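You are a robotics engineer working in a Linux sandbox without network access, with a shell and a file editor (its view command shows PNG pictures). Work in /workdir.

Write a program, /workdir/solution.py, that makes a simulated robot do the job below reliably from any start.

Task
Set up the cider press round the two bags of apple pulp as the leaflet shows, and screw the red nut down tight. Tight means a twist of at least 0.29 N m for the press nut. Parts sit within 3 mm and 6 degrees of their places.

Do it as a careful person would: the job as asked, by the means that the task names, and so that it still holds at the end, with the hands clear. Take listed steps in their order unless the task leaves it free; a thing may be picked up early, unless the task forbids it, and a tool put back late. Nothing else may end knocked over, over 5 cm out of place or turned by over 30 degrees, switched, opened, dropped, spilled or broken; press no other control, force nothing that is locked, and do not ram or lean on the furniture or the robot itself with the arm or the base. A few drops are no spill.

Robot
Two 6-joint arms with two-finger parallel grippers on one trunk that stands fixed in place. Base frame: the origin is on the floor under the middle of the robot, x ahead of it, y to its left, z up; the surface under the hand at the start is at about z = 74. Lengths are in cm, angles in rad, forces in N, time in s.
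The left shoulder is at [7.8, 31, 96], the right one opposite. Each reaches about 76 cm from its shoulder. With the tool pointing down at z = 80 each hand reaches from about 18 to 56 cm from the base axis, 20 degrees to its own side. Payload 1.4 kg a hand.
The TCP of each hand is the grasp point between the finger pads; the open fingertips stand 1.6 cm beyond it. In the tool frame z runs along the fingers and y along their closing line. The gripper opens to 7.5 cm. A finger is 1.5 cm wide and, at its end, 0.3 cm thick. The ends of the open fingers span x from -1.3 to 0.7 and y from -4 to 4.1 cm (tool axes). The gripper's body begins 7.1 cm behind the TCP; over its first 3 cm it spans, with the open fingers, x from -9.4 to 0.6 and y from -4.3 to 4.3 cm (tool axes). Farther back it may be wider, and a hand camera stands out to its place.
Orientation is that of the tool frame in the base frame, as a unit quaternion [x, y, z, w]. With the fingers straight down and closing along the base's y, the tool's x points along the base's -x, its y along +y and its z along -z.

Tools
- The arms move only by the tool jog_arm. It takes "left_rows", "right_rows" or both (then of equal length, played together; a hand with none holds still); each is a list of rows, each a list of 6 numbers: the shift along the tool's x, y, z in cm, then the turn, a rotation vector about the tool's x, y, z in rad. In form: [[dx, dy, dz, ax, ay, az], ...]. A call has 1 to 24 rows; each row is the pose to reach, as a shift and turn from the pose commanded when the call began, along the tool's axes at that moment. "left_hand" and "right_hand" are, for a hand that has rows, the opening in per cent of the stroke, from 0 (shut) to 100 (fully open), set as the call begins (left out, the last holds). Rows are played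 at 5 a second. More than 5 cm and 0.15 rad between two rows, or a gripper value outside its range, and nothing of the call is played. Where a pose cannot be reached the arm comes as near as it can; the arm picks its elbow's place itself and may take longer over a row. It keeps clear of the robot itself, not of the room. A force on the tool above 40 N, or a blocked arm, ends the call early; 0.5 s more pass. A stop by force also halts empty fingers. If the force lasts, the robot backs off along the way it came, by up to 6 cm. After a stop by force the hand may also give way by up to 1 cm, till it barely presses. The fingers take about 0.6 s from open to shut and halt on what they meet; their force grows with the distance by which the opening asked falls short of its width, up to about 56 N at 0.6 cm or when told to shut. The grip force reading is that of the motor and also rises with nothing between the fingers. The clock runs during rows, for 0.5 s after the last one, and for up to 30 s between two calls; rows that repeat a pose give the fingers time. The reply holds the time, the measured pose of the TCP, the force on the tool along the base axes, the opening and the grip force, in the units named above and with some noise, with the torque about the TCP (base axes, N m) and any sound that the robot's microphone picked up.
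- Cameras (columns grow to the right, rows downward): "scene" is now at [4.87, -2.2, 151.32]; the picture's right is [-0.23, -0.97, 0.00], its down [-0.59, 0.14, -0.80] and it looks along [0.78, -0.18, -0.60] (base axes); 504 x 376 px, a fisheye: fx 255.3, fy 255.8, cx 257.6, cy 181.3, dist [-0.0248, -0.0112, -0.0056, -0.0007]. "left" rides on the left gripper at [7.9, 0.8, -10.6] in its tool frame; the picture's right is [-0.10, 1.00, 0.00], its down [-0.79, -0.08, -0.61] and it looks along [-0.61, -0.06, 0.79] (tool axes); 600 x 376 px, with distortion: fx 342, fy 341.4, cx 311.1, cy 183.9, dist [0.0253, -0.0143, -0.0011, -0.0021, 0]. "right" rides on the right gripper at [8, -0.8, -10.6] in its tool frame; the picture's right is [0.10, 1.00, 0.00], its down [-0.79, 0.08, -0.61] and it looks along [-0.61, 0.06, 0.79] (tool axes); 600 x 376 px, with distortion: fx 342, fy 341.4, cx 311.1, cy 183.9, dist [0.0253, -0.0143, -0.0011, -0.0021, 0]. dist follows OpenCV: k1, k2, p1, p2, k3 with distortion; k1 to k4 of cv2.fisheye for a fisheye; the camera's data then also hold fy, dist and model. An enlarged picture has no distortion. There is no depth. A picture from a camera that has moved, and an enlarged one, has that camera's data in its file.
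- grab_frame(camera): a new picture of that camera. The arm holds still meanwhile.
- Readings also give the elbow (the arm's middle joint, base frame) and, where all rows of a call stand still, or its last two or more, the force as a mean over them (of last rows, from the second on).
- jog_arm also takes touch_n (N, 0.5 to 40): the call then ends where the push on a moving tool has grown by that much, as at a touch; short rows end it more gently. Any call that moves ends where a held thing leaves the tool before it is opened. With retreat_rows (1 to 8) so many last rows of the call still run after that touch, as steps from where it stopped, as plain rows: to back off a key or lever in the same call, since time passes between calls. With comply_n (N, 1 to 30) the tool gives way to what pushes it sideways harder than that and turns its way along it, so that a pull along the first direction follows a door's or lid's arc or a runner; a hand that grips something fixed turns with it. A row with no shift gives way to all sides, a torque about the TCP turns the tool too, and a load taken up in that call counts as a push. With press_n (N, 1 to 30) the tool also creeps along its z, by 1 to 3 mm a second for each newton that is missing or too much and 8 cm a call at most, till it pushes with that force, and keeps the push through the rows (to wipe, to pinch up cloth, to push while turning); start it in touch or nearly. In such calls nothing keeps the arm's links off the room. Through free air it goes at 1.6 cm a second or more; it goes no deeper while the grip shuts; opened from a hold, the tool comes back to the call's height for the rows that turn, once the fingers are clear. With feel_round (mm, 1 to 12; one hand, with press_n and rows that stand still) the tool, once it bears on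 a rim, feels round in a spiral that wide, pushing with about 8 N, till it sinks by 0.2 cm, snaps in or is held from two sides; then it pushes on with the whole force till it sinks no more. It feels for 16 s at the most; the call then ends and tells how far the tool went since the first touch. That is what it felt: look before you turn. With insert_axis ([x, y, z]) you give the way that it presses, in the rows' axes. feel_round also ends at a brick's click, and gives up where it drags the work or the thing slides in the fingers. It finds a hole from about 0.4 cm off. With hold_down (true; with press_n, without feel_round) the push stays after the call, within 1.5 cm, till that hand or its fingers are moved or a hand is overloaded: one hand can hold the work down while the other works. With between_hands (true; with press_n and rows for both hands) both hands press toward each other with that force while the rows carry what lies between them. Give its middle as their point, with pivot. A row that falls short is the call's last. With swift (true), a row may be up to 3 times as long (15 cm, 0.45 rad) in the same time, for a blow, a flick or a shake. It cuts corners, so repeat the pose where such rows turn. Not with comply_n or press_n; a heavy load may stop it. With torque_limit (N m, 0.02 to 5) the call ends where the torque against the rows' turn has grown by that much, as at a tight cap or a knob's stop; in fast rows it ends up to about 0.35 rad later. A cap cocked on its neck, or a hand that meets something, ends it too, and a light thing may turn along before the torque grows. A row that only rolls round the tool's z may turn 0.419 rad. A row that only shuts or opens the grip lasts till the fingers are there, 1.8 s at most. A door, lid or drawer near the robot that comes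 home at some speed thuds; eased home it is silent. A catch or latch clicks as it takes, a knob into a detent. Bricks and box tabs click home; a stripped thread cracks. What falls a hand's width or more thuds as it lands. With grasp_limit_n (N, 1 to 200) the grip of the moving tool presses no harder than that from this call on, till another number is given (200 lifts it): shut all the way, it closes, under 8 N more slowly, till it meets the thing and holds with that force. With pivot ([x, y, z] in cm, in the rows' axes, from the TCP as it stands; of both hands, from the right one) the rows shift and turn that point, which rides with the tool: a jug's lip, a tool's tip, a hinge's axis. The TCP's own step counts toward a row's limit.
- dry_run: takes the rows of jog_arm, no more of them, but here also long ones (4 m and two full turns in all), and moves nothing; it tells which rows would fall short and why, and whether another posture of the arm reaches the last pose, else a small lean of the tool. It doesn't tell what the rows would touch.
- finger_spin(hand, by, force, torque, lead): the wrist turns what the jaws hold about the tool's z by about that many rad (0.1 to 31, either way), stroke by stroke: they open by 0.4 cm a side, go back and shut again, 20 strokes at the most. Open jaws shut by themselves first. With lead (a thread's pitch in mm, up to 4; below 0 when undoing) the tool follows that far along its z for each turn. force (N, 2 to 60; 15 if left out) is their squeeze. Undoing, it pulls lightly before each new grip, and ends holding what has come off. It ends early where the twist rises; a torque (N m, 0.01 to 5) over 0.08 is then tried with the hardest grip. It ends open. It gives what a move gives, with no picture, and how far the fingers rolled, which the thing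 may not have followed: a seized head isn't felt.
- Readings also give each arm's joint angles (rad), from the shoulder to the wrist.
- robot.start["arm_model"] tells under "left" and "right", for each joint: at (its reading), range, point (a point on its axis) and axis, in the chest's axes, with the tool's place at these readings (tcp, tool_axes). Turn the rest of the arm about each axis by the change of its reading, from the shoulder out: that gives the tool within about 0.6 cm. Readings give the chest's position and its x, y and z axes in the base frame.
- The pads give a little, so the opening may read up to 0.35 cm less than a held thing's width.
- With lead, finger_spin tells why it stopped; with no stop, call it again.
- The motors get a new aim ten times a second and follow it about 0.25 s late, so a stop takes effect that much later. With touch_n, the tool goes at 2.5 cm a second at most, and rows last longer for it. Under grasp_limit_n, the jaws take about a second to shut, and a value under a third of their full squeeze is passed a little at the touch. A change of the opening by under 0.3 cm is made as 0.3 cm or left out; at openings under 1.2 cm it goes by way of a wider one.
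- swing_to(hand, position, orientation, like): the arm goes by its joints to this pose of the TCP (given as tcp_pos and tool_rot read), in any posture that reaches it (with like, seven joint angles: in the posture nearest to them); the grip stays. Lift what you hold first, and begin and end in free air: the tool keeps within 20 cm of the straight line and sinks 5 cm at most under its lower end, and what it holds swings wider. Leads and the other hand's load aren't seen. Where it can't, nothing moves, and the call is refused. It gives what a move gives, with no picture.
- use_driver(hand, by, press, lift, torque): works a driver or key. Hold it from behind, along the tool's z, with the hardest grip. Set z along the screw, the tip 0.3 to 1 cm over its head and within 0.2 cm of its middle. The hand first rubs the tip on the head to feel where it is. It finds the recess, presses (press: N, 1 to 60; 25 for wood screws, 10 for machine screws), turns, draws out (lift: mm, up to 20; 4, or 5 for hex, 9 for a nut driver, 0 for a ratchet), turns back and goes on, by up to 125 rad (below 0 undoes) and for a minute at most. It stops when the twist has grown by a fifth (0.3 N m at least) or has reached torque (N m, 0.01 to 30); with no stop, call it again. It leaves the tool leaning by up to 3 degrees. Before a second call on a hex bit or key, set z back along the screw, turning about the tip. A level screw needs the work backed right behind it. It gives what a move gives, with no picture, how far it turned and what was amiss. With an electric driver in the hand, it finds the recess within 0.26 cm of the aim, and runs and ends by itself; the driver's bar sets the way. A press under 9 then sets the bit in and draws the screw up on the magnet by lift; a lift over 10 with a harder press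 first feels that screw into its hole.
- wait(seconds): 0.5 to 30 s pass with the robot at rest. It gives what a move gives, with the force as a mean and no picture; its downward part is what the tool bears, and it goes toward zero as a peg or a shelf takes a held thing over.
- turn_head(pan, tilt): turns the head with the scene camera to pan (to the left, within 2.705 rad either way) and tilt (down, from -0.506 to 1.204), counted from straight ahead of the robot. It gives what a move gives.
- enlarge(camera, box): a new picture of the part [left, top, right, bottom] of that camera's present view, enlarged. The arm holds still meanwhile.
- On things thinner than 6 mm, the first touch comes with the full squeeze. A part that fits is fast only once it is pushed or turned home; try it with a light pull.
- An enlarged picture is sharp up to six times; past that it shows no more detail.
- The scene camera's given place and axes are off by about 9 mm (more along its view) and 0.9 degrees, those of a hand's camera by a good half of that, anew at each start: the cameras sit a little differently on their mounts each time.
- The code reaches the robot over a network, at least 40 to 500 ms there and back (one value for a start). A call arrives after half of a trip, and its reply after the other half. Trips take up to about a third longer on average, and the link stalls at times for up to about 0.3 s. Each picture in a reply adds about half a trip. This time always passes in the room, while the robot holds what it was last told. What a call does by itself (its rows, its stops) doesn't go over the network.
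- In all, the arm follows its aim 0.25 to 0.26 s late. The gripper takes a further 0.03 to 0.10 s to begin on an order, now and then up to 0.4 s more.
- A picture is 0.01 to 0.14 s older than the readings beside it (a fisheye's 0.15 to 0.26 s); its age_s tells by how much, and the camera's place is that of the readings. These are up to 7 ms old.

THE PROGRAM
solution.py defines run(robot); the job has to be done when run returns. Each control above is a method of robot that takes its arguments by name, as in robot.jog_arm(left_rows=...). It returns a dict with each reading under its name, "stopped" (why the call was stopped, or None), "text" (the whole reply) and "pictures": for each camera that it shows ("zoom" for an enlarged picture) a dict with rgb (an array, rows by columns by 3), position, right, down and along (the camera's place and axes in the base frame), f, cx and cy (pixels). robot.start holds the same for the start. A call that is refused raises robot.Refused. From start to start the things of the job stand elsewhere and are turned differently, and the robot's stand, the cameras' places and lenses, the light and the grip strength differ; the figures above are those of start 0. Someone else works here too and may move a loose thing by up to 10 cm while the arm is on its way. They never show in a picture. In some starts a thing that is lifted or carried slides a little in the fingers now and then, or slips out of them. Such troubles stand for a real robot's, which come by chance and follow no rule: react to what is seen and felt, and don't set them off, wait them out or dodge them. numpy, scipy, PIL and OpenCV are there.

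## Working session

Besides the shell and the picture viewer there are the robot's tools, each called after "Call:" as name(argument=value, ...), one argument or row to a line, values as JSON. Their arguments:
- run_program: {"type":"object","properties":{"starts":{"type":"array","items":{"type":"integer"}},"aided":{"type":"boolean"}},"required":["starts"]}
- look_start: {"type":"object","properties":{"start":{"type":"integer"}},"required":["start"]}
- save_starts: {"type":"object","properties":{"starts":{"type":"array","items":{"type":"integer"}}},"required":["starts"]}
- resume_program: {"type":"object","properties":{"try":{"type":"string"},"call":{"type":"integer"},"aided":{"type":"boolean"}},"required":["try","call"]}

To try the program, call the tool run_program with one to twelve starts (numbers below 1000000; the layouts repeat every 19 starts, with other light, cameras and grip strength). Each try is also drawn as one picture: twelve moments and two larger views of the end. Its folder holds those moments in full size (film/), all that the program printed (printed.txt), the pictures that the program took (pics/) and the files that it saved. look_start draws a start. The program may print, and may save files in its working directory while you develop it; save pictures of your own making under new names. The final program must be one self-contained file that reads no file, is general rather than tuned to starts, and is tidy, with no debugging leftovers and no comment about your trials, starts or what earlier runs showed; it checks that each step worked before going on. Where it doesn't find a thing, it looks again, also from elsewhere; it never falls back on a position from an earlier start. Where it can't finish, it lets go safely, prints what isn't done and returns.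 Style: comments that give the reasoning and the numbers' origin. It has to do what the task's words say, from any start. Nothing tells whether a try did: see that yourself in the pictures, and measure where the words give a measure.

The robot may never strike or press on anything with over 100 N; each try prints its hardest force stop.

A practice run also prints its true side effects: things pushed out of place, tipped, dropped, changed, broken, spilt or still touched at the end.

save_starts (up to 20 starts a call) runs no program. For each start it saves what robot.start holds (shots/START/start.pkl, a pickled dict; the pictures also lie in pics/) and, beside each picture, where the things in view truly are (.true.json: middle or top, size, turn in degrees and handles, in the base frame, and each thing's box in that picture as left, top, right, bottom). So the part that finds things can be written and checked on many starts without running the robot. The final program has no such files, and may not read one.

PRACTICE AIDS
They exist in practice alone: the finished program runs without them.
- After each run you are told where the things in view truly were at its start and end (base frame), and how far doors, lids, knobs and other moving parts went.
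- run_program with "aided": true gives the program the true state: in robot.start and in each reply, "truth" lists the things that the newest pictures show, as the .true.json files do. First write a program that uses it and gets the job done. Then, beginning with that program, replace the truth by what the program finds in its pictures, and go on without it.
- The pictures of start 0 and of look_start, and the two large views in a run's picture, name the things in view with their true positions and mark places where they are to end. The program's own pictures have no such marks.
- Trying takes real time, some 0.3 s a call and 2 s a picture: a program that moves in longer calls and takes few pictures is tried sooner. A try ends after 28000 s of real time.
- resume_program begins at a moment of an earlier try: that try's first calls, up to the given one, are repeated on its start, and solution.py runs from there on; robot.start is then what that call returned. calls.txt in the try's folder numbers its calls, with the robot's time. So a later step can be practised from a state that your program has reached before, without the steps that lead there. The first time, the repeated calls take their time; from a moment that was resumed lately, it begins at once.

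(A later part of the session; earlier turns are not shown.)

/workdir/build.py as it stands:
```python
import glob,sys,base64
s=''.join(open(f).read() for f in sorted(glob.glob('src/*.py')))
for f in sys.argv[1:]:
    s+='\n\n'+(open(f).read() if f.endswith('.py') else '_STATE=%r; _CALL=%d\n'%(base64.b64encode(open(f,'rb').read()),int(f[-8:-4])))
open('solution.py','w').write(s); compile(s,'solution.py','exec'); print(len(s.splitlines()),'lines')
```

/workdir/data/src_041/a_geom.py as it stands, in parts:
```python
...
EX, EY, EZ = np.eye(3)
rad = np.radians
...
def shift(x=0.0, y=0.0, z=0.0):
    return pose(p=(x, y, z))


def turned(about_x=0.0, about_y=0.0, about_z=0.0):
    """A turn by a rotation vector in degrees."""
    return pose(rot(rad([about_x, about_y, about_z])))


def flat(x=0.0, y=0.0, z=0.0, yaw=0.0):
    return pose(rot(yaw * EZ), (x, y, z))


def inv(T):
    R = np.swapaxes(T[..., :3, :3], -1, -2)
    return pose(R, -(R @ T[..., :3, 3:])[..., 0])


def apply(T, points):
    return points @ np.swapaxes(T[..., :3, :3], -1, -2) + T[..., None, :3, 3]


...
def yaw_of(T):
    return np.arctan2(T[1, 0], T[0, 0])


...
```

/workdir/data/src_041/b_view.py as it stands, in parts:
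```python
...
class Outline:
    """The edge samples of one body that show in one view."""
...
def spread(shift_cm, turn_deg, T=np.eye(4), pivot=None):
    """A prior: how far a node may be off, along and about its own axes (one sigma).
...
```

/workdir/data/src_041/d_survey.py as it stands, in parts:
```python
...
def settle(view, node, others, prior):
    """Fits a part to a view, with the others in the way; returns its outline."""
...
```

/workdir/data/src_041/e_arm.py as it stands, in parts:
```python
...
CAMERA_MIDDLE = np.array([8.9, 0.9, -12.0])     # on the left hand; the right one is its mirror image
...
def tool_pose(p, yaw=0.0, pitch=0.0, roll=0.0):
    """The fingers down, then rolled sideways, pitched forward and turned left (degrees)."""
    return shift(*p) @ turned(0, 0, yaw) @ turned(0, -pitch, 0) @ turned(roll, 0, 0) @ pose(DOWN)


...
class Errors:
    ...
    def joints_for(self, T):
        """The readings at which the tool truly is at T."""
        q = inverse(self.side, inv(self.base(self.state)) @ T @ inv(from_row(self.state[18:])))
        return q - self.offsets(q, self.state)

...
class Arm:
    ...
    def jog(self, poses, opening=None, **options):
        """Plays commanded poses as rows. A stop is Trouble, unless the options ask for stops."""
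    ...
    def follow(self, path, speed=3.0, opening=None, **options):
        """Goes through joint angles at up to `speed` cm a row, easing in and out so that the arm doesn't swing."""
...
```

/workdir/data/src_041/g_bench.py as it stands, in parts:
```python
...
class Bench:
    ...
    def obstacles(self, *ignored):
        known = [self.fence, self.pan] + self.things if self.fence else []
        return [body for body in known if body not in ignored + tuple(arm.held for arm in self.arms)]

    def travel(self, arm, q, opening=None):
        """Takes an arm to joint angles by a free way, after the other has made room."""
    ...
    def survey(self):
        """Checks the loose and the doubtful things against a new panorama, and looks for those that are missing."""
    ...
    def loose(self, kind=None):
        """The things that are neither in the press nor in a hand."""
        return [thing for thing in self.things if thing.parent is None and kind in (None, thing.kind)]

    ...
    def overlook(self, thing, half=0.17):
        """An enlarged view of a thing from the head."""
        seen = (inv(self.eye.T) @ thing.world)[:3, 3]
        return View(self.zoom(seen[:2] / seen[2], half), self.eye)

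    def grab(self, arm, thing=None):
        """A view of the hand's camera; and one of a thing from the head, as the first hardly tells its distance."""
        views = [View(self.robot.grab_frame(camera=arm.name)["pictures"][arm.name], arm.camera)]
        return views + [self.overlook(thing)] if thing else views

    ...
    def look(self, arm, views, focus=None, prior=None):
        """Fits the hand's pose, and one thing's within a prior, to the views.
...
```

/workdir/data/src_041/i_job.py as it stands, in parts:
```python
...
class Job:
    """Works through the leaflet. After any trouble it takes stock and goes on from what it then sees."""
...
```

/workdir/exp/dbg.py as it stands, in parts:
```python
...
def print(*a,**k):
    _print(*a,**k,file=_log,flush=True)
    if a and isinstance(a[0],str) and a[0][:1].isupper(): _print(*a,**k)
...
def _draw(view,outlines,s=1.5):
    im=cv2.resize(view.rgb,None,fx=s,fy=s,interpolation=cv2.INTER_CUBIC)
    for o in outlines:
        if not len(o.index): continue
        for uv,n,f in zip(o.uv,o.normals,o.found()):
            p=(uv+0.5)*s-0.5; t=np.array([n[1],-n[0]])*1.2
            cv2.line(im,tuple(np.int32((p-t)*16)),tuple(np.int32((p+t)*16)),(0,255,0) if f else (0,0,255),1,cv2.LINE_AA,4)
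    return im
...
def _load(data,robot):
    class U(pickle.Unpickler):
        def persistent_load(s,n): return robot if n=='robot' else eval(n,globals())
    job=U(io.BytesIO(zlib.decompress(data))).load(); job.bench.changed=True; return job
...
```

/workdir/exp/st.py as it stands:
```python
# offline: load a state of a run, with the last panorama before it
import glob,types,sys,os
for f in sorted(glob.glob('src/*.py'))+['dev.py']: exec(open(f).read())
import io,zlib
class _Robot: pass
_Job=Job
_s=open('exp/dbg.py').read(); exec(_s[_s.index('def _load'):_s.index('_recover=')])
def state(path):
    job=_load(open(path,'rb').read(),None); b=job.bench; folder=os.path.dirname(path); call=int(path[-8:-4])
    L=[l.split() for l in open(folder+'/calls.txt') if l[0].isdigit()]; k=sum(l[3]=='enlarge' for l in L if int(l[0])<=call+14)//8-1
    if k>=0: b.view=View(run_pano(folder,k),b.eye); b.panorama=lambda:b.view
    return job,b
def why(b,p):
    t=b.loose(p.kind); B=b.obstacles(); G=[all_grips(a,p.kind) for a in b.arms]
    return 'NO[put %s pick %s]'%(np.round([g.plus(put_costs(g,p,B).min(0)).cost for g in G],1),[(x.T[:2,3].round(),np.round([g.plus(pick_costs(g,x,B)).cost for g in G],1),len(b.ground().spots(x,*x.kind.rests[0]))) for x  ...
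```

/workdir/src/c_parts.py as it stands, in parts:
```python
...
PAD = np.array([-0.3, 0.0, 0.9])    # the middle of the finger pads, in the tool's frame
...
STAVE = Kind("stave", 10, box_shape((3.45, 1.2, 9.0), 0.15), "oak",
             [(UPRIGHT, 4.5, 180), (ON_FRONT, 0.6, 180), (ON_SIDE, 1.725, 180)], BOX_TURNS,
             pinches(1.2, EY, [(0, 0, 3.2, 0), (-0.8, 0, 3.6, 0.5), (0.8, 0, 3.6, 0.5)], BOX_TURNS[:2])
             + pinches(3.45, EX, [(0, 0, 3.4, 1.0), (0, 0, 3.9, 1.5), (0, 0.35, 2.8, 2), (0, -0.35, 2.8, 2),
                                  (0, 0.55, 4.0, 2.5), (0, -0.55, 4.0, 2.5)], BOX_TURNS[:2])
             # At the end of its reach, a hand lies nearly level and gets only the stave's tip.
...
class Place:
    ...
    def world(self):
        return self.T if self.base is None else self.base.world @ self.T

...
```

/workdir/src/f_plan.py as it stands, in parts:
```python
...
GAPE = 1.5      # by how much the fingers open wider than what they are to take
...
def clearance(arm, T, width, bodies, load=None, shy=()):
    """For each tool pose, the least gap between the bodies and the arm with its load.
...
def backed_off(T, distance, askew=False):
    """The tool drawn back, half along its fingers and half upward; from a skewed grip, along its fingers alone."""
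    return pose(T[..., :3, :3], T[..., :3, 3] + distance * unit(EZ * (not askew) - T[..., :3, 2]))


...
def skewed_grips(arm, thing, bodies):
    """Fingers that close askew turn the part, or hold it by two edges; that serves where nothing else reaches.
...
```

```bash
cd /workdir; export OMP_NUM_THREADS=1 OPENBLAS_NUM_THREADS=1; cat > exp/t60.py <<'E'
exec(open('exp/st.py').read())
np.set_printoptions(precision=2,suppress=True,linewidth=190)
job=_load(open('runs/041_start127/state0826.bin','rb').read(),None); b=job.bench
t=b.loose(STAVE)[0]; print(t.T[:3,3],np.degrees(yaw_of(t.T)))
B=b.obstacles()
for arm in b.arms:
    print(arm.name,'state',arm.errors.state[:6]*57.3,arm.errors.state[12:18],np.sqrt(np.diag(arm.errors.covariance))[:6]*57.3)
    g=skewed_grips(arm,t,B)
    if len(g.T):
        T=t.world@g.T[0]; print(' cost',g.cost,'w',g.widths[0],'pad',apply(g.T[0],PAD[None]),'tip',apply(g.T[0],np.array([[0,0,1.59]])),'y',g.T[0][:3,1],'z',g.T[0][:3,2],'q',arm.errors.joints_for(T),'clear',clearance(arm,T[None],g.widths[0]+GAPE,B))
arm=b.arms[0]
h=np.degrees(yaw_of(t.T))-90; h=(h+90)%180-90; print('heading',h)
for dyaw in (0,6,12):
  for roll in (0,-10,10):
    for pitch in (8,12,16,20,24):
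        row=[]
        for over in (0.0,0.3,0.6,0.9):      # how far the fingertips pass the near face
            f=flat(yaw=rad(h))[:3,0]
            T=tool_pose(t.T[:3,3]+f*(over-0.6)+4.0*EZ,h+dyaw,90-pitch,0)@turned(0,0,roll)@shift(0,0,-1.59)
            q=arm.errors.joints_for(T); row.append('%5.2f'%q[2])
        cam=apply(T,CAMERA_MIDDLE[None])[0]
        print(dyaw,roll,pitch,*row,'clear %.2f'%clearance(arm,T[None],5.0,b.obstacles(t))[0],'cam',cam,q)
E
python3 exp/t60.py
```

```text
[77.49  1.9  78.46] 57.98802128550345
left state [-0.18 -0.28  0.46 -1.16  0.5   1.21] [ 0.43  0.13  0.43  0.   -0.02 -0.  ] [0.61 0.56 0.54 0.39 0.11 0.12]
 cost 9.759760539061318 w 4.060723382877193 pad [[0.   0.62 3.84]] tip [[0.16 0.03 3.4 ]] y [ 0.89 -0.08  0.44] z [ 0.04 -0.96 -0.26] q [ 0.37  1.5   0.52 -0.17  1.42 -0.53] clear [0.37]
right state [-0.41 -0.32 -0.2   1.8  -0.6   1.09] [ 1.24  0.12  0.02 -0.   -0.01  0.01] [0.61 0.41 0.4  0.21 0.09 0.09]
heading -32.01197871449655
0 0 8  0.72  0.67  0.62  0.55 clear -2.27 cam [65.76 10.29 75.53] [ 0.33  1.53  0.55 -0.36  1.33 -0.05]
0 0 12  0.65  0.59  0.51  0.42 clear -1.22 cam [65.38 10.53 76.58] [ 0.33  1.56  0.42 -0.18  1.34 -0.06]
0 0 16  0.50  0.40  0.24  0.24 clear -0.15 cam [65.06 10.73 77.65] [ 0.33  1.62  0.24  0.01  1.34 -0.08]
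0 0 20  0.24  0.24  0.24  0.24 clear 0.94 cam [64.81 10.88 78.74] [ 0.33  1.58  0.24  0.12  1.35 -0.09]
0 0 24  0.24  0.24  0.24  0.24 clear 2.05 cam [64.62 11.   79.85] [ 0.34  1.56  0.24  0.22  1.36 -0.11]
0 -10 8  0.69  0.64  0.58  0.51 clear -2.29 cam [64.93  8.97 75.51] [ 0.31  1.55  0.51 -0.34  1.32  0.13]
0 -10 12  0.61  0.55  0.46  0.31 clear -1.24 cam [64.55  9.21 76.56] [ 0.32  1.61  0.31 -0.13  1.32  0.11]
0 -10 16  0.45  0.26  0.24  0.24 clear -0.17 cam [64.23  9.41 77.63] [0.32 1.62 0.24 0.01 1.33 0.09]
0 -10 20  0.24  0.24  0.24  0.24 clear 0.92 cam [63.98  9.56 78.72] [0.32 1.59 0.24 0.12 1.34 0.08]
0 -10 24  0.24  0.24  0.24  0.24 clear 2.03 cam [63.79  9.68 79.83] [0.32 1.56 0.24 0.22 1.34 0.06]
0 10 8  0.75  0.70  0.65  0.59 clear -1.98 cam [66.6  11.57 75.82] [ 0.34  1.51  0.59 -0.38  1.34 -0.22]
0 10 12  0.68  0.62  0.56  0.48 clear -0.94 cam [66.24 11.79 76.86] [ 0.34  1.53  0.48 -0.22  1.35 -0.23]
0 10 16  0.55  0.47  0.34  0.24 clear 0.13 cam [65.94 11.98 77.93] [ 0.34  1.62  0.24  0.01  1.35 -0.25]
0 10 20  0.24  0.24  0.24  0.24 clear 1.21 cam [65.7  12.13 79.01] [ 0.35  1.59  0.24  0.11  1.36 -0.26]
0 10 24  0.24  0.24  0.24  0.24 clear 2.32 cam [65.53 12.24 80.12] [ 0.35  1.56  0.24  0.21  1.37 -0.28]
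6 0 8  0.77  0.72  0.67  0.62 clear -2.27 cam [64.93  8.99 75.53] [ 0.36  1.5   0.62 -0.4   1.46 -0.03]
6 0 12  0.70  0.65  0.59  0.51 clear -1.22 cam [64.53  9.19 76.58] [ 0.36  1.51  0.51 -0.24  1.47 -0.03]
6 0 16  0.58  0.50  0.40  0.24 clear -0.15 cam [64.19  9.35 77.65] [ 0.36  1.62  0.24  0.01  1.47 -0.04]
6 0 20  0.24  0.24  0.24  0.24 clear 0.94 cam [63.92  9.48 78.74] [ 0.36  1.59  0.24  0.11  1.47 -0.05]
6 0 24  0.24  0.24  0.24  0.24 clear 2.05 cam [63.72  9.58 79.85] [ 0.36  1.56  0.24  0.21  1.47 -0.05]
6 -10 8  0.76  0.71  0.66  0.60 clear -2.29 cam [64.24  7.59 75.51] [ 0.34  1.51  0.6  -0.39  1.45  0.15]
6 -10 12  0.69  0.63  0.57  0.49 clear -1.24 cam [63.84  7.79 76.56] [ 0.35  1.52  0.49 -0.23  1.45  0.14]
6 -10 16  0.56  0.48  0.36  0.24 clear -0.17 cam [63.5   7.95 77.63] [0.35 1.62 0.24 0.01 1.46 0.13]
6 -10 20  0.24  0.24  0.24  0.24 clear 0.92 cam [63.23  8.08 78.72] [0.35 1.59 0.24 0.11 1.46 0.12]
6 -10 24  0.24  0.24  0.24  0.24 clear 2.03 cam [63.03  8.18 79.83] [0.35 1.56 0.24 0.21 1.46 0.12]
6 10 8  0.78  0.74  0.69  0.63 clear -1.98 cam [65.64 10.35 75.82] [ 0.37  1.49  0.63 -0.41  1.48 -0.2 ]
6 10 12  0.71  0.66  0.60  0.53 clear -0.94 cam [65.25 10.54 76.86] [ 0.37  1.5   0.53 -0.25  1.48 -0.21]
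6 10 16  0.60  0.53  0.43  0.24 clear 0.13 cam [64.93 10.69 77.93] [ 0.37  1.62  0.24  0.01  1.48 -0.21]
6 10 20  0.32  0.24  0.24  0.24 clear 1.21 cam [64.68 10.81 79.01] [ 0.37  1.59  0.24  0.11  1.48 -0.22]
6 10 24  0.24  0.24  0.24  0.24 clear 2.32 cam [64.5  10.9  80.12] [ 0.37  1.56  0.24  0.21  1.48 -0.22]
12 0 8  0.78  0.73  0.68  0.63 clear -2.27 cam [64.24  7.61 75.53] [ 0.39  1.49  0.63 -0.4   1.6  -0.01]
12 0 12  0.71  0.66  0.60  0.53 clear -1.22 cam [63.82  7.76 76.58] [ 0.39  1.51  0.53 -0.24  1.6  -0.01]
12 0 16  0.59  0.52  0.42  0.24 clear -0.15 cam [63.47  7.89 77.65] [ 0.39  1.62  0.24  0.01  1.6  -0.  ]
12 0 20  0.27  0.24  0.24  0.24 clear 0.94 cam [63.19  7.99 78.74] [ 0.39  1.59  0.24  0.11  1.59 -0.  ]
12 0 24  0.24  0.24  0.24  0.24 clear 2.05 cam [62.98  8.07 79.85] [0.39 1.56 0.24 0.21 1.59 0.  ]
12 -10 8  0.78  0.74  0.69  0.64 clear -2.29 cam [63.7   6.15 75.51] [ 0.38  1.49  0.64 -0.41  1.59  0.17]
12 -10 12  0.71  0.66  0.60  0.54 clear -1.24 cam [63.28  6.3  76.56] [ 0.37  1.5   0.54 -0.25  1.58  0.17]
12 -10 16  0.60  0.53  0.43  0.24 clear -0.17 cam [62.93  6.43 77.63] [0.37 1.62 0.24 0.01 1.58 0.17]
12 -10 20  0.32  0.24  0.24  0.24 clear 0.92 cam [62.65  6.53 78.72] [0.37 1.59 0.24 0.11 1.58 0.17]
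12 -10 24  0.24  0.24  0.24  0.24 clear 2.03 cam [62.44  6.61 79.83] [0.37 1.56 0.24 0.21 1.58 0.17]
12 10 8  0.77  0.73  0.68  0.62 clear -1.98 cam [64.8   9.04 75.82] [ 0.4   1.5   0.62 -0.4   1.61 -0.18]
12 10 12  0.70  0.65  0.59  0.52 clear -0.94 cam [64.4   9.18 76.86] [ 0.4   1.51  0.52 -0.24  1.61 -0.18]
12 10 16  0.59  0.51  0.41  0.24 clear 0.13 cam [64.07  9.3  77.93] [ 0.4   1.62  0.24  0.01  1.61 -0.17]
12 10 20  0.24  0.24  0.24  0.24 clear 1.21 cam [63.81  9.4  79.01] [ 0.4   1.59  0.24  0.11  1.61 -0.17]
12 10 24  0.24  0.24  0.24  0.24 clear 2.32 cam [63.62  9.47 80.12] [ 0.4   1.56  0.24  0.21  1.6  -0.17]
```

```bash
cd /workdir; grep -l -E "force" runs/*/printed.txt | head; grep -h -E "stopped|Stopped" runs/*/log.txt runs/*/printed.txt 2>/dev/null | grep -v "^ *turn\|torque" | cut -c1-200 | sort | uniq -c | sort -rn | head -20
```

```text
runs/004_start18/printed.txt
runs/009_start22/printed.txt
runs/010_start22/printed.txt
runs/011_start22/printed.txt
runs/019_start12/printed.txt
runs/021_start12/printed.txt
runs/022_start6/printed.txt
      2 Trouble: the right arm was stopped: stopped in row 9 (right hand): the held thing left the tool; the commanded pose is now the measured one
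      2 Trouble: the right arm was stopped: stopped in row 7 (right hand): the held thing left the tool; the commanded pose is now the measured one
      2 Trouble: the right arm was stopped: stopped in row 6 (right hand): the held thing left the tool; the commanded pose is now the measured one
      2 Trouble: the right arm was stopped: stopped in row 2 (right hand): the arm was blocked; the commanded pose is now the measured one
      2 Trouble: the right arm was stopped: stopped in row 1 (right hand): the arm was blocked (forearm on something outside); the commanded pose is now the measured one
      2 Trouble: the left arm was stopped: stopped in row 8 (left hand): the held thing left the tool; the commanded pose is now the measured one
      2 Trouble: the left arm was stopped: stopped in row 6 (left hand): the held thing left the tool; the commanded pose is now the measured one
      2 Trouble: the left arm was stopped: stopped in row 16 (left hand): the held thing left the tool; the commanded pose is now the measured one
      2 Trouble: the left arm was stopped: stopped in row 11 (left hand): the held thing left the tool; the commanded pose is now the measured one
      1 stopped in row 2 (left hand): the force on the tool passed its limit at 40 N (the readings are from after the stop); the commanded pose is now the m
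      1 l t=15.5 real 0.9 cmd [55.781 37.702 89.   ] err [ 5.819  0.518 -3.54 ] [  1.9 -11.9   0.1] F [4.6, 0.1, -0.5] 7.5 stopped in row 2 (left hand): the force on the tool passed its limit at 40 N (the rea
      1 [1.47, 0.47, -0.1] [-124.  111.   30.] [-0.6  3.1] 1 stopped i 36.9
      1 [-0.1, 1.1, 0.38, 1.0, 1.57, 0] [0.009 0.034 0.159 0.018 0.004 0.   ] [1.6, 0.4, -2.4] stopped in row 2 (left hand): the force on the tool passed its limit at 40 N (the readings are from after the sto
      1 6.28 times; it has an f, cx and cy of its own (504, 504, 3) dict_keys(['stopped', 'text', '6.28 times; it has an f, cx and cy of its own', 'pictures'])
      1 5.43 times; it has an f, cx and cy of its own (504, 504, 3) dict_keys(['stopped', 'text', '5.43 times; it has an f, cx and cy of its own', 'pictures'])
      1 4.61 times; it has an f, cx and cy of its own (504, 504, 3) dict_keys(['stopped', 'text', '4.61 times; it has an f, cx and cy of its own', 'pictures'])
      1 4.11 times; it has an f, cx and cy of its own (504, 504, 3) dict_keys(['stopped', 'text', '4.11 times; it has an f, cx and cy of its own', 'pictures'])
      1 4.01 times; it has an f, cx and cy of its own (504, 504, 3) dict_keys(['stopped', 'text', '4.01 times; it has an f, cx and cy of its own', 'pictures'])
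      1 3.69 times; it has an f, cx and cy of its own (504, 504, 3) dict_keys(['stopped', 'text', '3.69 times; it has an f, cx and cy of its own', 'pictures'])
      1 3.36 times; it has an f, cx and cy of its own (504, 504, 3) dict_keys(['stopped', 'text', '3.36 times; it has an f, cx and cy of its own', 'pictures'])
```

```bash
cd /workdir; cat src/a_geom.py | sed -n 1,150p
```

```text
import copy
import functools
import itertools

import cv2
import numpy as np
from scipy.ndimage import grey_opening
from scipy.spatial import ConvexHull
from scipy.spatial.transform import Rotation

# --------------------------------------------------------------------------
# Poses: 4 x 4 matrices, lengths in cm
# --------------------------------------------------------------------------

EX, EY, EZ = np.eye(3)
rad = np.radians


def unit(v):
    v = np.asarray(v, float)
    return v / np.maximum(np.linalg.norm(v, axis=-1, keepdims=True), 1e-12)


def dot(a, b):
    return (a * b).sum(-1)


def rot(vector):
    shape = np.shape(vector)
    return Rotation.from_rotvec(np.reshape(vector, (-1, 3))).as_matrix().reshape(shape + (3,))


def rot_vector(R):
    return Rotation.from_matrix(R.reshape(-1, 3, 3)).as_rotvec().reshape(R.shape[:-1])


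def pose(R=np.eye(3), p=(0, 0, 0)):
    """One pose, or a stack of them if R or p is a stack."""
    R, p = np.asarray(R, float), np.asarray(p, float)
    T = np.zeros(np.broadcast_shapes(R.shape[:-2], p.shape[:-1]) + (4, 4))
    T[..., :3, :3], T[..., :3, 3], T[..., 3, 3] = R, p, 1
    return T


def shift(x=0.0, y=0.0, z=0.0):
    return pose(p=(x, y, z))


def turned(about_x=0.0, about_y=0.0, about_z=0.0):
    """A turn by a rotation vector in degrees."""
    return pose(rot(rad([about_x, about_y, about_z])))


def flat(x=0.0, y=0.0, z=0.0, yaw=0.0):
    return pose(rot(yaw * EZ), (x, y, z))


def inv(T):
    R = np.swapaxes(T[..., :3, :3], -1, -2)
    return pose(R, -(R @ T[..., :3, 3:])[..., 0])


def apply(T, points):
    return points @ np.swapaxes(T[..., :3, :3], -1, -2) + T[..., None, :3, 3]


def to_row(T):
    """A pose as shift and rotation vector, the form of a jog_arm row."""
    return np.concatenate([T[..., :3, 3], rot_vector(T[..., :3, :3])], -1)


def from_row(row):
    row = np.asarray(row, float)
    return pose(rot(row[..., 3:]), row[..., :3])


def between(A, B, fractions):
    """Poses on the straight way from A to B."""
    return A @ from_row(np.multiply.outer(fractions, to_row(inv(A) @ B)))


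def gap(A, B):
    """Distance (cm) and angle (rad) between two poses."""
    row = to_row(inv(A) @ B)
    return np.linalg.norm(row[..., :3], axis=-1), np.linalg.norm(row[..., 3:], axis=-1)


def yaw_of(T):
    return np.arctan2(T[1, 0], T[0, 0])


def tilt_of(T):
    return np.arccos(np.clip(T[2, 2], -1, 1))


def wrap(angle):
    return (angle + np.pi) % (2 * np.pi) - np.pi


# --------------------------------------------------------------------------
# Shapes: solids for sight lines and clearance, edges for matching pictures
# --------------------------------------------------------------------------

def in_box(points, low, high):
    """The indices of the points in a box; heights are tested first, as they rule out most."""
    near = np.flatnonzero(points[:, 2] < high[2])
    return near[((points[near] > low) & (points[near] < high)).all(1)]


class Solid:
    """Planes (normal . x <= offset), cut by a cylinder and bored by another, both about local z."""

    def __init__(self, normals, offsets, frame, bounds, outer=None, bore=None):
        self.normals, self.offsets = np.array(normals, float), np.array(offsets, float)
        self.to_local, self.outer, self.bore = inv(frame), outer, bore
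        self.corners = apply(frame, np.array(list(itertools.product(*zip(*bounds)))))
        self.low, self.high = self.corners.min(0), self.corners.max(0)

    def distance(self, points):
        """Signed distance; exact for boxes and cylinders, too small off the corners of a hull."""
        p = points @ self.to_local[:3, :3].T + self.to_local[:3, 3]
        d = self.normals @ p.T - self.offsets[:, None]
        if len(d) > 6:
            return d.max(0)
        if self.outer:
            d = np.vstack([d, np.hypot(p[:, 0], p[:, 1]) - self.outer])
        if self.bore:
            d = np.vstack([d, self.bore - np.hypot(p[:, 0], p[:, 1])])
        return np.sqrt((np.maximum(d, 0) ** 2).sum(0)) + np.minimum(d.max(0), 0)

    def entry(self, eye, rays):
        """The multiple of each ray at which it first meets the solid (inf: never)."""
        o = self.to_local[:3, :3] @ eye + self.to_local[:3, 3]
        v = rays @ self.to_local[:3, :3].T
        speed = self.normals @ v.T + 1e-12
        t = (self.offsets - self.normals @ o)[:, None] / speed
        near = np.where(speed < 0, t, 0).max(0).clip(0)
        far = np.where(speed > 0, t, np.inf).min(0)

        def cylinder(radius):
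            a, b = v[:, 0] ** 2 + v[:, 1] ** 2 + 1e-12, v[:, :2] @ o[:2]
            half = np.sqrt(np.maximum(b * b - a * (o[:2] @ o[:2] - radius ** 2), 0))
            return (-b - half) / a, (-b + half) / a

        if self.outer:
            first, last = cylinder(self.outer)
            near, far = np.maximum(near, first), np.minimum(far, last)
        if self.bore:
            first, last = cylinder(self.bore)
            near = np.where((near >= first) & (near < last), last, near)
```

```bash
cd /workdir; export OMP_NUM_THREADS=1 OPENBLAS_NUM_THREADS=1; cat > exp/far.py <<'E'
def _do(self):
    b=self.bench; arm=b.arms[0]; b.survey(); t=b.loose(STAVE)[0]
    def show(tag):
        v=b.grab(arm,t); z=b.overlook(t,0.07); B=[t]+arm.parts
        cv2.imwrite('X%s.jpg'%tag,np.hstack([_draw(w,[Outline(w,x,B) for x in B],564/w.size[1]) for w in (v[0],z)])[...,::-1])
        tr=[x for x in arm.reply['truth'] if 'stave' in x['name'] and x['centre'][0]>68]
        print('Show',tag,'w %.2f'%arm.width,'q3 %.2f'%arm.q[2],'F',arm.force,'tip',apply(inv(t.world)@arm.hand.T,np.array([[0,0,1.59]]))[0],[(x['centre'],x['yaw'],x['tilt']) for x in tr])
    for n,(dyaw,roll,pitch,over,zt) in enumerate([(6,10,16,0.55,4.2),(6,10,16,0.8,4.2),(8,18,15,0.8,4.0)]):
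        h=np.degrees(yaw_of(t.T))-90; h=(h+90)%180-90; f=flat(yaw=rad(h))[:3,0]
        G=inv(t.world)@tool_pose(t.T[:3,3]+f*(over-0.6)+zt*EZ,h+dyaw,90-pitch,0)@turned(0,0,roll)@shift(0,0,-1.59)
        target=lambda back:backed_off(t.world@G,back,True)
        if n==0: b.travel(arm,arm.errors.joints_for(target(5.5)),5.3)
        for back,extra in ((5.5,0.3),(2.0,0.08),(1.0,0.03)):
            arm.follow([arm.errors.joints_for(target(back))],0.8); arm.settle(target(back),0.25)
            b.look(arm,b.grab(arm,t),t,np.c_[t.doubt,spread((extra,extra,0),(0,0,10*extra),t.world)])
            print('T',t.T[:3,3],np.degrees(yaw_of(t.T)),arm.force)
        for back,within in ((0.5,0.15),(0,0.1)):
            arm.follow([arm.errors.joints_for(target(back))],0.5); arm.settle(target(back),within,tries=3)
        show('%da'%n)
        arm.jog([arm.aim],0,grasp_limit_n=5); show('%db'%n)
        if arm.width>2.5:
            arm.jog([arm.aim],0,grasp_limit_n=20); show('%dc'%n)
            arm.jog([arm.aim],0,grasp_limit_n=200); show('%dd'%n)
        arm.jog([arm.aim],5.3,grasp_limit_n=200); show('%de'%n)
        arm.follow([arm.errors.joints_for(target(2.0))],0.5)
    raise KeyError('enough')
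Job.do=_do
E
python3 build.py exp/dbg.py runs/041_start127/state0826.bin exp/far.py
```

```text
2873 lines
```

Call:
resume_program(
  try="041_start127",
  call=826,
  aided=true,
)

```text
start 127: the program ran to its end; ended at 1470 s after 108 calls; force stops 0; side effects: none; picture: runs/042_start127/film.png
truly, at the start (base frame, cm): press pan middle [51.7, -15.6, 83.8], turned -94.0 degrees; oak stave middle [44.2, 18.3, 78.9], turned -123.0 degrees; oak stave middle [48.6, 17.1, 78.9], turned -55.0 degrees; oak stave middle [51.9, 14.8, 78.9], turned -90.0 degrees; oak stave middle [37.4, 19.1, 78.9], turned -83.0 degrees; oak stave middle [76.8, 1.7, 78.5], turned 57.0 degrees; oak stave middle [39.9, 7.8, 78.9], turned -90.0 degrees; oak stave middle [45.9, 7.8, 78.9], turned -90.0 degrees; oak stave middle [49.7, 7.2, 78.9], turned 106.0 degrees; oak stave middle [57.9, 7.8, 78.9], turned -90.0 degrees; oak stave middle [61.5, 8.7, 78.9], turned 69.0 degrees; basket hoop middle [59.3, -47.5, 75.3], turned -90.0 degrees; pulp bag middle [59.4, 24.8, 77.6], turned 0.0 degrees; half board middle [46.6, -50.2, 76.1], turned -90.0 degrees; press block middle [39.5, -36.0, 75.9], turned 0.0 degrees; pulp bag middle [44.4, 24.7, 77.6], turned 0.0 degrees
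truly, at the end (base frame, cm): press pan middle [45.0, -15.2, 83.8], turned -95.0 degrees; oak stave middle [51.0, -11.5, 81.8], turned 121.0 degrees; oak stave middle [47.7, -8.6, 81.8], turned -23.0 degrees; oak stave middle [50.4, -19.8, 81.8], turned -131.0 degrees; oak stave middle [43.4, -8.3, 81.8], turned 13.0 degrees; oak stave middle [79.7, -1.5, 74.6], turned 40.0 degrees; oak stave middle [52.1, -15.7, 81.8], turned -95.0 degrees; oak stave middle [39.6, -10.6, 81.8], turned -130.0 degrees; oak stave middle [46.6, -22.1, 81.8], turned 13.0 degrees; oak stave middle [42.2, -21.7, 81.8], turned 157.0 degrees; oak stave middle [38.9, -18.8, 81.8], turned -58.0 degrees; basket hoop middle [59.3, -47.5, 75.3], turned -90.0 degrees; pulp bag middle [48.4, -15.4, 80.6], turned -95.0 degrees; half board middle [46.6, -50.2, 76.1], turned -90.0 degrees; press block middle [39.5, -36.0, 75.9], turned 0.0 degrees; pulp bag middle [41.7, -14.8, 80.6], turned 85.0 degrees
T [77.67  1.93 78.39] 60.33160453196185 [ 0.3 -1.  -0.6]
T [77.56  1.92 78.39] 60.42454529038448 [-1.1  1.7  0. ]
T [77.52  1.95 78.38] 63.5455179069248 [-2.   1.1  0.7]
Show 0a w 5.29 q3 0.46 F [ 1.1  0.2 -0.7] tip [-0.09 -0.    4.15] [([76.8, 1.7, 78.5], 57.0, 0)]
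Show 0b w 0.00 q3 0.46 F [0.5 0.2 0. ] tip [-0.08  0.12  3.73] [([79.7, -1.5, 74.6], 40.0, 90)]
Show 0e w 5.32 q3 0.47 F [-0.7  0.9  0.4] tip [-0.05  0.05  4.08] [([79.7, -1.5, 74.6], 40.0, 90)]
T [77.52  1.95 78.38] 63.5455179069248 [ 2.  -1.1 -2.5]
T [77.52  1.95 78.38] 63.5455179069248 [0.1 0.8 0.4]
T [77.52  1.95 78.38] 63.5455179069248 [-3.6  1.2  0.7]
Show 1a w 5.32 q3 0.37 F [-1.8  0.6  0.2] tip [-0.04 -0.22  4.15] [([79.7, -1.5, 74.6], 40.0, 90)]
Show 1b w 0.00 q3 0.37 F [ 1.3 -0.1  1.3] tip [-0.01 -0.16  3.68] [([79.7, -1.5, 74.6], 40.0, 90)]
Show 1e w 5.29 q3 0.34 F [-0.6 -0.3  0.3] tip [-0.01 -0.13  3.55] [([79.7, -1.5, 74.6], 40.0, 90)]
T [77.52  1.95 78.38] 63.5455179069248 [ 1.4 -0.2 -0.8]
T [77.52  1.95 78.38] 63.5455179069248 [-1.7  0.2  0.9]
T [77.52  1.95 78.38] 63.5455179069248 [-10.3   4.6   1.9]
Show 2a w 5.29 q3 0.30 F [-1.8  0.7  0.5] tip [ 0.04 -0.35  4.86] [([79.7, -1.5, 74.6], 40.0, 90)]
Show 2b w 0.00 q3 0.24 F [-2.8 -0.3  2.6] tip [0.2  0.16 2.68] [([79.7, -1.5, 74.6], 40.0, 90)]
Show 2e w 5.24 q3 0.24 F [ 0.8  0.  -0.8] tip [ 0.19 -0.46  5.17] [([79.7, -1.5, 74.6], 40.0, 90)]
Crash Traceback (most recent call last):
  File "solution.py", line 2833, in run
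    try: _run(robot)
         ~~~~^^^^^^^
  File "solution.py", line 2719, in run
    job.do()
    ~~~~~~^^
  File "solution.py", line 2872, in _do
    raise KeyError('enough')
KeyError: 'enough'

Off: ba0.10 ba0.14
End calls 934 real 1576 cpu 217
```

```bash
cd /workdir/runs/042_start127; ls; python3 -c "
import cv2,numpy as np
ims=[cv2.imread('X%s.jpg'%k) for k in ('0a','0b')]
cv2.imwrite('/tmp/m.png',np.vstack(ims))"; cat log.txt | cut -c1-220 | head -40; tail -110 calls.txt | head -50 | tr '\n' ';'
```

```text
L001.jpg
L002.jpg
L003.jpg
L004.jpg
L005.jpg
L006.jpg
L007.jpg
L008.jpg
L009.jpg
L010.jpg
L011.jpg
X0a.jpg
X0b.jpg
X0e.jpg
X1a.jpg
X1b.jpg
X1e.jpg
X2a.jpg
X2b.jpg
X2e.jpg
calls.txt
film
film.png
log.txt
pics
printed.txt
solution.py
truth.txt
  !! call 827 grab_frame ['taken']
  !! call 828 jog_arm []
  !! call 830 enlarge ['4.36 times; it has an f, cx and cy of its own']
  L1 c837 survey 20 things 4s pan [ 45.73 -15.02] -94.5 weak []
  L2 c845 t1386 l 1.00 1.00 hand [-0.1  -0.01 -0.    0.03 -0.11  0.01] stave [ 0.13 -0.14 -0.06 -0.01  0.04  2.34] [0.08 0.15 0.1 ]
T [77.67  1.93 78.39] 60.33160453196185 [ 0.3 -1.  -0.6]
  L3 c848 t1389 l 0.96 0.96 hand [-0.03  0.1   0.   -0.02 -0.01  0.04] stave [-0.07  0.09 -0.01  0.02 -0.02  0.09] [0.07 0.12 0.08]
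T [77.56  1.92 78.39] 60.42454529038448 [-1.1  1.7  0. ]
  L4 c851 t1391 l 0.99 0.99 hand [-0.02 -0.02  0.04  0.04 -0.03 -0.01] stave [ 0.01  0.05 -0.01 -0.04  0.02  3.12] [0.05 0.09 0.07]
T [77.52  1.95 78.38] 63.5455179069248 [-2.   1.1  0.7]
Show 0a w 5.29 q3 0.46 F [ 1.1  0.2 -0.7] tip [-0.09 -0.    4.15] [([76.8, 1.7, 78.5], 57.0, 0)]
Show 0b w 0.00 q3 0.46 F [0.5 0.2 0. ] tip [-0.08  0.12  3.73] [([79.7, -1.5, 74.6], 40.0, 90)]
Show 0e w 5.32 q3 0.47 F [-0.7  0.9  0.4] tip [-0.05  0.05  4.08] [([79.7, -1.5, 74.6], 40.0, 90)]
  L5 c872 t1411 l 0.11 0.11 hand [ 0.    0.01  0.   -0.01  0.    0.  ] stave [ 0.26  0.2   0.    0.02 -0.02 -0.67] [0.14 0.25 0.07]
T [77.52  1.95 78.38] 63.5455179069248 [ 2.  -1.1 -2.5]
  L6 c876 t1416 l 0.06 0.06 hand [-0. -0.  0.  0. -0. -0.] stave [ 0. -0. -0. -0.  0. -0.] [0.09 0.12 0.07]
T [77.52  1.95 78.38] 63.5455179069248 [0.1 0.8 0.4]
  L7 c879 t1418 l 0.02 0.02 hand [-0.   -0.02 -0.    0.01 -0.   -0.01] stave [ 0.01 -0.01 -0.   -0.    0.01  0.  ] [0.06 0.1  0.07]
T [77.52  1.95 78.38] 63.5455179069248 [-3.6  1.2  0.7]
Show 1a w 5.32 q3 0.37 F [-1.8  0.6  0.2] tip [-0.04 -0.22  4.15] [([79.7, -1.5, 74.6], 40.0, 90)]
Show 1b w 0.00 q3 0.37 F [ 1.3 -0.1  1.3] tip [-0.01 -0.16  3.68] [([79.7, -1.5, 74.6], 40.0, 90)]
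Show 1e w 5.29 q3 0.34 F [-0.6 -0.3  0.3] tip [-0.01 -0.13  3.55] [([79.7, -1.5, 74.6], 40.0, 90)]
  L8 c898 t1435 l 0.06 0.06 hand [ 0.01  0.06  0.02 -0.04  0.01  0.02] stave [-0.44  0.01  0.   -0.   -0.01  0.17] [0.14 0.28 0.07]
T [77.52  1.95 78.38] 63.5455179069248 [ 1.4 -0.2 -0.8]
  L9 c902 t1440 l 0.00 0.00 hand [-0. -0. -0. -0. -0.  0.] stave [ 0.  0. -0.  0.  0. -0.] [0.1  0.12 0.07]
T [77.52  1.95 78.38] 63.5455179069248 [-1.7  0.2  0.9]
  L10 c905 t1442 l 0.02 0.02 hand [ 0.  0.  0. -0. -0.  0.] stave [-0.  0.  0.  0.  0. -0.] [0.06 0.1  0.07]
T [77.52  1.95 78.38] 63.5455179069248 [-10.3   4.6   1.9]
Show 2a w 5.29 q3 0.30 F [-1.8  0.7  0.5] tip [ 0.04 -0.35  4.86] [([79.7, -1.5, 74.6], 40.0, 90)]
Show 2b w 0.00 q3 0.24 F [-2.8 -0.3  2.6] tip [0.2  0.16 2.68] [([79.7, -1.5, 74.6], 40.0, 90)]
Show 2e w 5.24 q3 0.24 F [ 0.8  0.  -0.8] tip [ 0.19 -0.46  5.17] [([79.7, -1.5, 74.6], 40.0, 90)]
Crash Traceback (most recent call last):
  File "solution.py", line 2833, in run
    try: _run(robot)
         ~~~~^^^^^^^
  File "solution.py", line 2719, in run
    job.do()
    ~~~~~~^^
  File "solution.py", line 2872, in _do
    raise KeyError('enough')
825 1361.9 s grab_frame;826 1362.1 s enlarge;827 1362.2 s grab_frame;828 1363.6 s jog_arm;829 1368.0 s jog_arm;830 1368.1 s enlarge;831 1368.2 s enlarge;832 1368.3 s enlarge;833 1368.5 s enlarge;834 1368.6 s enlarge;835 1368.7 s enlarge;836 1368.9 s enlarge;837 1369.0 s enlarge;838 1377.0 s jog_arm;839 1381.3 s jog_arm;840 1382.5 s jog_arm;841 1383.7 s jog_arm;842 1384.5 s jog_arm;843 1385.7 s jog_arm;844 1385.8 s grab_frame;845 1386.0 s enlarge;846 1388.8 s jog_arm;847 1388.9 s grab_frame;848 1389.2 s enlarge;849 1391.2 s jog_arm;850 1391.3 s grab_frame;851 1391.5 s enlarge;852 1393.6 s jog_arm;853 1394.8 s jog_arm;854 1395.8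 s jog_arm;855 1396.8 s jog_arm;856 1397.8 s jog_arm;857 1397.9 s grab_frame;858 1398.1 s enlarge;859 1398.3 s enlarge;860 1402.4 s jog_arm;861 1402.5 s grab_frame;862 1402.7 s enlarge;863 1402.9 s enlarge;864 1404.3 s jog_arm;865 1404.4 s grab_frame;866 1404.7 s enlarge;867 1404.8 s enlarge;868 1407.0 s jog_arm;869 1409.2 s jog_arm;870 1410.8 s jog_arm;871 1410.9 s grab_frame;872 1411.1 s enlarge;873 1413.8 s jog_arm;874 1415.6 s jog_arm;
```

View /tmp/m.png

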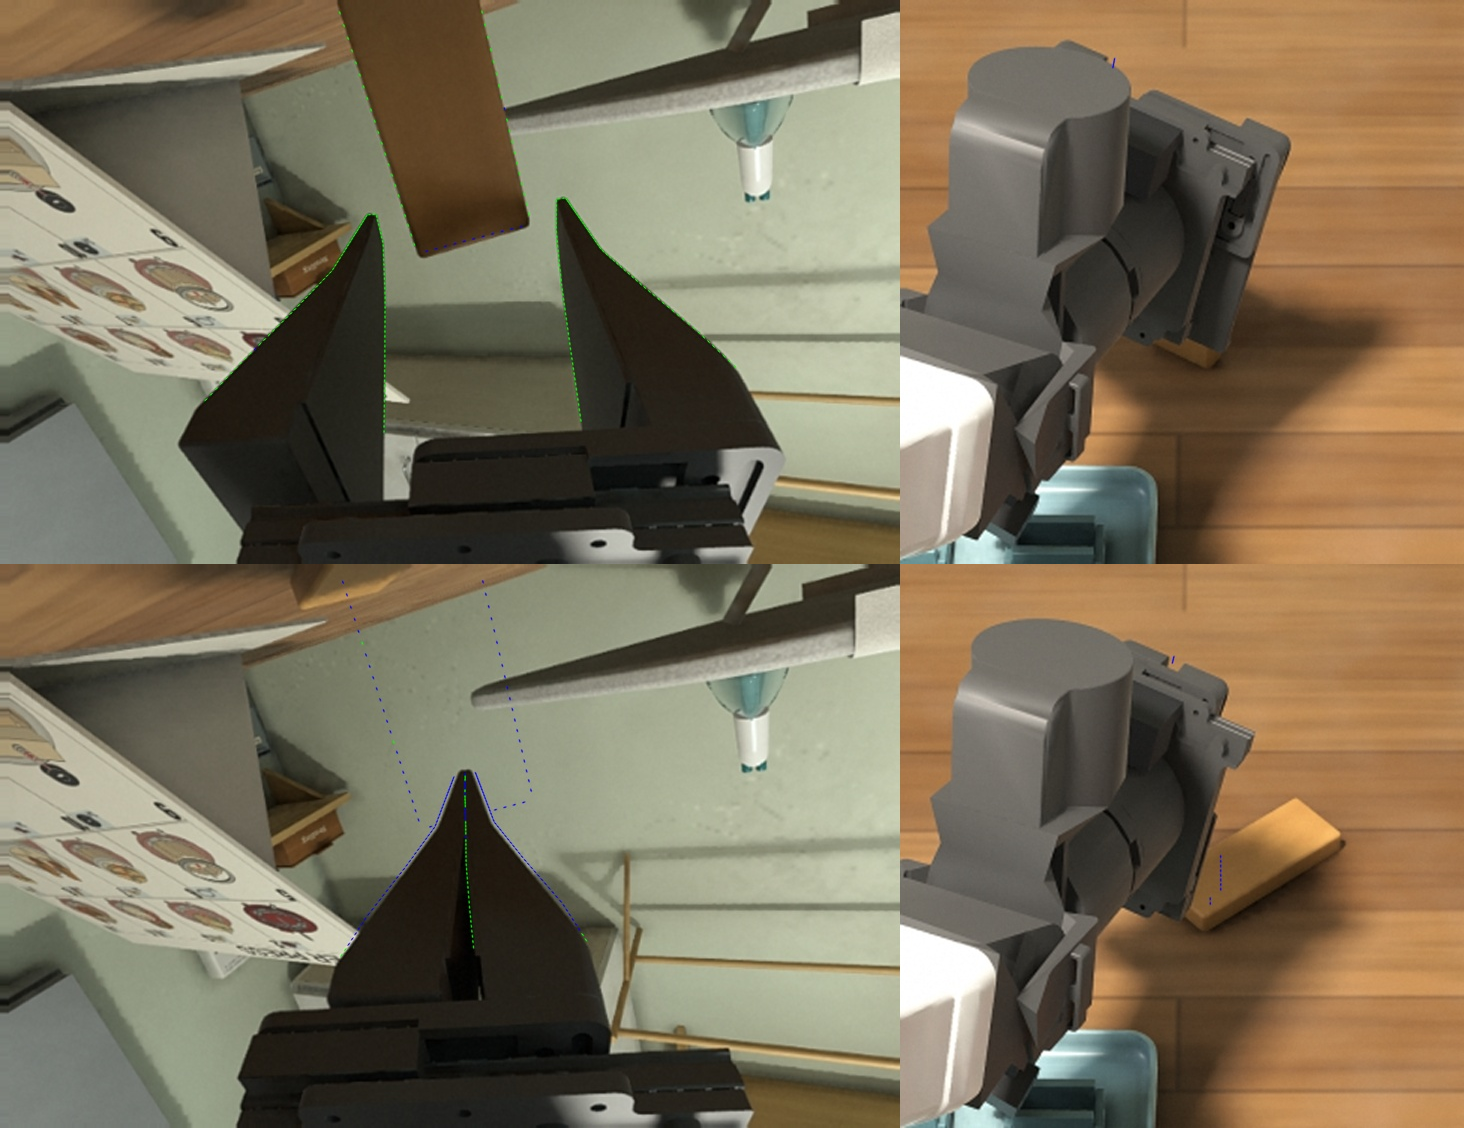

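```bash
cd /workdir; export OMP_NUM_THREADS=1 OPENBLAS_NUM_THREADS=1; grep -n "doubt" src/d_survey.py src/a_geom.py; python3 - <<'E'
s=open('exp/far.py').read()
s=s.replace("[(6,10,16,0.55,4.2),(6,10,16,0.8,4.2),(8,18,15,0.8,4.0)]","[(0,28,10.5,1.1,3.9),(0,20,13,0.85,4.0),(0,28,10.5,0.7,3.9),(0,10,15.5,0.6,4.2),(0,28,10.5,0.45,3.9)]")
s=s.replace("b.look(arm,b.grab(arm,t),t,np.c_[t.doubt,spread((extra,extra,0),(0,0,10*extra),t.world)])","b.look(arm,b.grab(arm,t),t,spread((0.1+extra,0.1+extra,0.05),(0,0,0.3),t.world))")
s=s.replace("        if arm.width>2.5:","        if arm.width<2.5: arm.jog([arm.aim],5.3,grasp_limit_n=200); show('%de'%n); break\n        if 1:")
s=s.replace("arm.jog([arm.aim],5.3,grasp_limit_n=200); show('%de'%n)\n        arm.follow","arm.jog([arm.aim],5.3,grasp_limit_n=200); show('%de'%n)\n        arm.follow")
s=s.replace("show('%dc'%n)\n            arm.jog([arm.aim],0,grasp_limit_n=200); show('%dd'%n)","show('%dc'%n)")
open('exp/far.py','w').write(s)
E
python3 build.py exp/dbg.py runs/041_start127/state0826.bin exp/far.py
```

```text
src/d_survey.py:162:    """The level of a tray or of the table, by the colour of the ground round a part's foot; in doubt, between them."""
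src/d_survey.py:274:            node.doubt = np.c_[spread((0.15, 0.15, 0.05), (lean, lean, 4), node.T), depth * np.r_[sight, 0, 0, 0]]
src/a_geom.py:283:    doubt: for a part, the spread within which its pose is known.
src/a_geom.py:293:        self.doubt, self.quality = None, 1.0
2873 lines
```

Call:
resume_program(
  try="041_start127",
  call=826,
  aided=true,
)

```text
start 127: the program ran to its end; ended at 1443 s after 83 calls; force stops 0; side effects: none; picture: runs/043_start127/film.png
truly, at the start (base frame, cm): press pan middle [51.7, -15.6, 83.8], turned -94.0 degrees; oak stave middle [44.2, 18.3, 78.9], turned -123.0 degrees; oak stave middle [48.6, 17.1, 78.9], turned -55.0 degrees; oak stave middle [51.9, 14.8, 78.9], turned -90.0 degrees; oak stave middle [37.4, 19.1, 78.9], turned -83.0 degrees; oak stave middle [76.8, 1.7, 78.5], turned 57.0 degrees; oak stave middle [39.9, 7.8, 78.9], turned -90.0 degrees; oak stave middle [45.9, 7.8, 78.9], turned -90.0 degrees; oak stave middle [49.7, 7.2, 78.9], turned 106.0 degrees; oak stave middle [57.9, 7.8, 78.9], turned -90.0 degrees; oak stave middle [61.5, 8.7, 78.9], turned 69.0 degrees; basket hoop middle [59.3, -47.5, 75.3], turned -90.0 degrees; pulp bag middle [59.4, 24.8, 77.6], turned 0.0 degrees; half board middle [46.6, -50.2, 76.1], turned -90.0 degrees; press block middle [39.5, -36.0, 75.9], turned 0.0 degrees; pulp bag middle [44.4, 24.7, 77.6], turned 0.0 degrees
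truly, at the end (base frame, cm): press pan middle [45.0, -15.2, 83.8], turned -95.0 degrees; oak stave middle [51.0, -11.5, 81.8], turned 121.0 degrees; oak stave middle [47.7, -8.6, 81.8], turned -23.0 degrees; oak stave middle [50.4, -19.8, 81.8], turned -131.0 degrees; oak stave middle [43.4, -8.3, 81.8], turned 13.0 degrees; oak stave middle [73.3, 4.8, 74.6], turned 57.0 degrees; oak stave middle [52.1, -15.7, 81.8], turned -95.0 degrees; oak stave middle [39.6, -10.6, 81.8], turned -130.0 degrees; oak stave middle [46.6, -22.1, 81.8], turned 13.0 degrees; oak stave middle [42.2, -21.7, 81.8], turned 157.0 degrees; oak stave middle [38.9, -18.8, 81.8], turned -58.0 degrees; basket hoop middle [59.3, -47.5, 75.3], turned -90.0 degrees; pulp bag middle [48.4, -15.4, 80.6], turned -95.0 degrees; half board middle [46.6, -50.2, 76.1], turned -90.0 degrees; press block middle [39.5, -36.0, 75.9], turned 0.0 degrees; pulp bag middle [41.7, -14.8, 80.6], turned 85.0 degrees
T [77.47  1.9  78.46] 58.01084877035313 [ 0.8 -0.2  0.6]
T [77.51  1.88 78.44] 58.01712636628417 [-3.9  1.9  0.7]
T [77.51  1.87 78.43] 58.013552141764606 [-3.1  1.6  0.4]
Show 0a w 5.29 q3 0.54 F [-7.5  2.1  2.1] tip [-0.06 -0.56  3.97] [([76.8, 1.7, 78.5], 57.0, 0)]
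Show 0b w 3.81 q3 0.52 F [-0.6  0.5  0.7] tip [-0.06 -0.67  4.12] [([77.1, 1.9, 78.6], 57.0, 2)]
Show 0c w 3.75 q3 0.53 F [ 1.3 -0.3  0.8] tip [-0.09 -0.69  4.19] [([77.1, 1.9, 78.6], 57.0, 4)]
Show 0e w 5.35 q3 0.52 F [-0.5  0.5  0.7] tip [-0.11 -0.65  4.05] [([77.3, 2.2, 78.5], 57.0, 0)]
T [77.51  1.87 78.43] 58.013552141764606 [ 1.9 -1.2 -1.3]
T [77.51  1.87 78.43] 58.013552141764606 [-1.6  0.5  0.2]
T [77.51  1.87 78.43] 58.013552141764606 [-2.9  0.9  1. ]
Show 1a w 5.35 q3 0.51 F [-0.6  0.   0.1] tip [-0.07 -0.23  3.87] [([73.3, 4.8, 74.6], 57.0, 90)]
Show 1b w 0.00 q3 0.53 F [-0.2  1.2  0.1] tip [-0.11 -0.1   3.29] [([73.3, 4.8, 74.6], 57.0, 90)]
Show 1e w 5.29 q3 0.52 F [-0.1  0.   0. ] tip [-0.05 -0.12  3.36] [([73.3, 4.8, 74.6], 57.0, 90)]
Crash Traceback (most recent call last):
  File "solution.py", line 2833, in run
    try: _run(robot)
         ~~~~^^^^^^^
  File "solution.py", line 2719, in run
    job.do()
    ~~~~~~^^
  File "solution.py", line 2872, in _do
    raise KeyError('enough')
KeyError: 'enough'

Off: ba0.10 ba0.14
End calls 909 real 295 cpu 195
```

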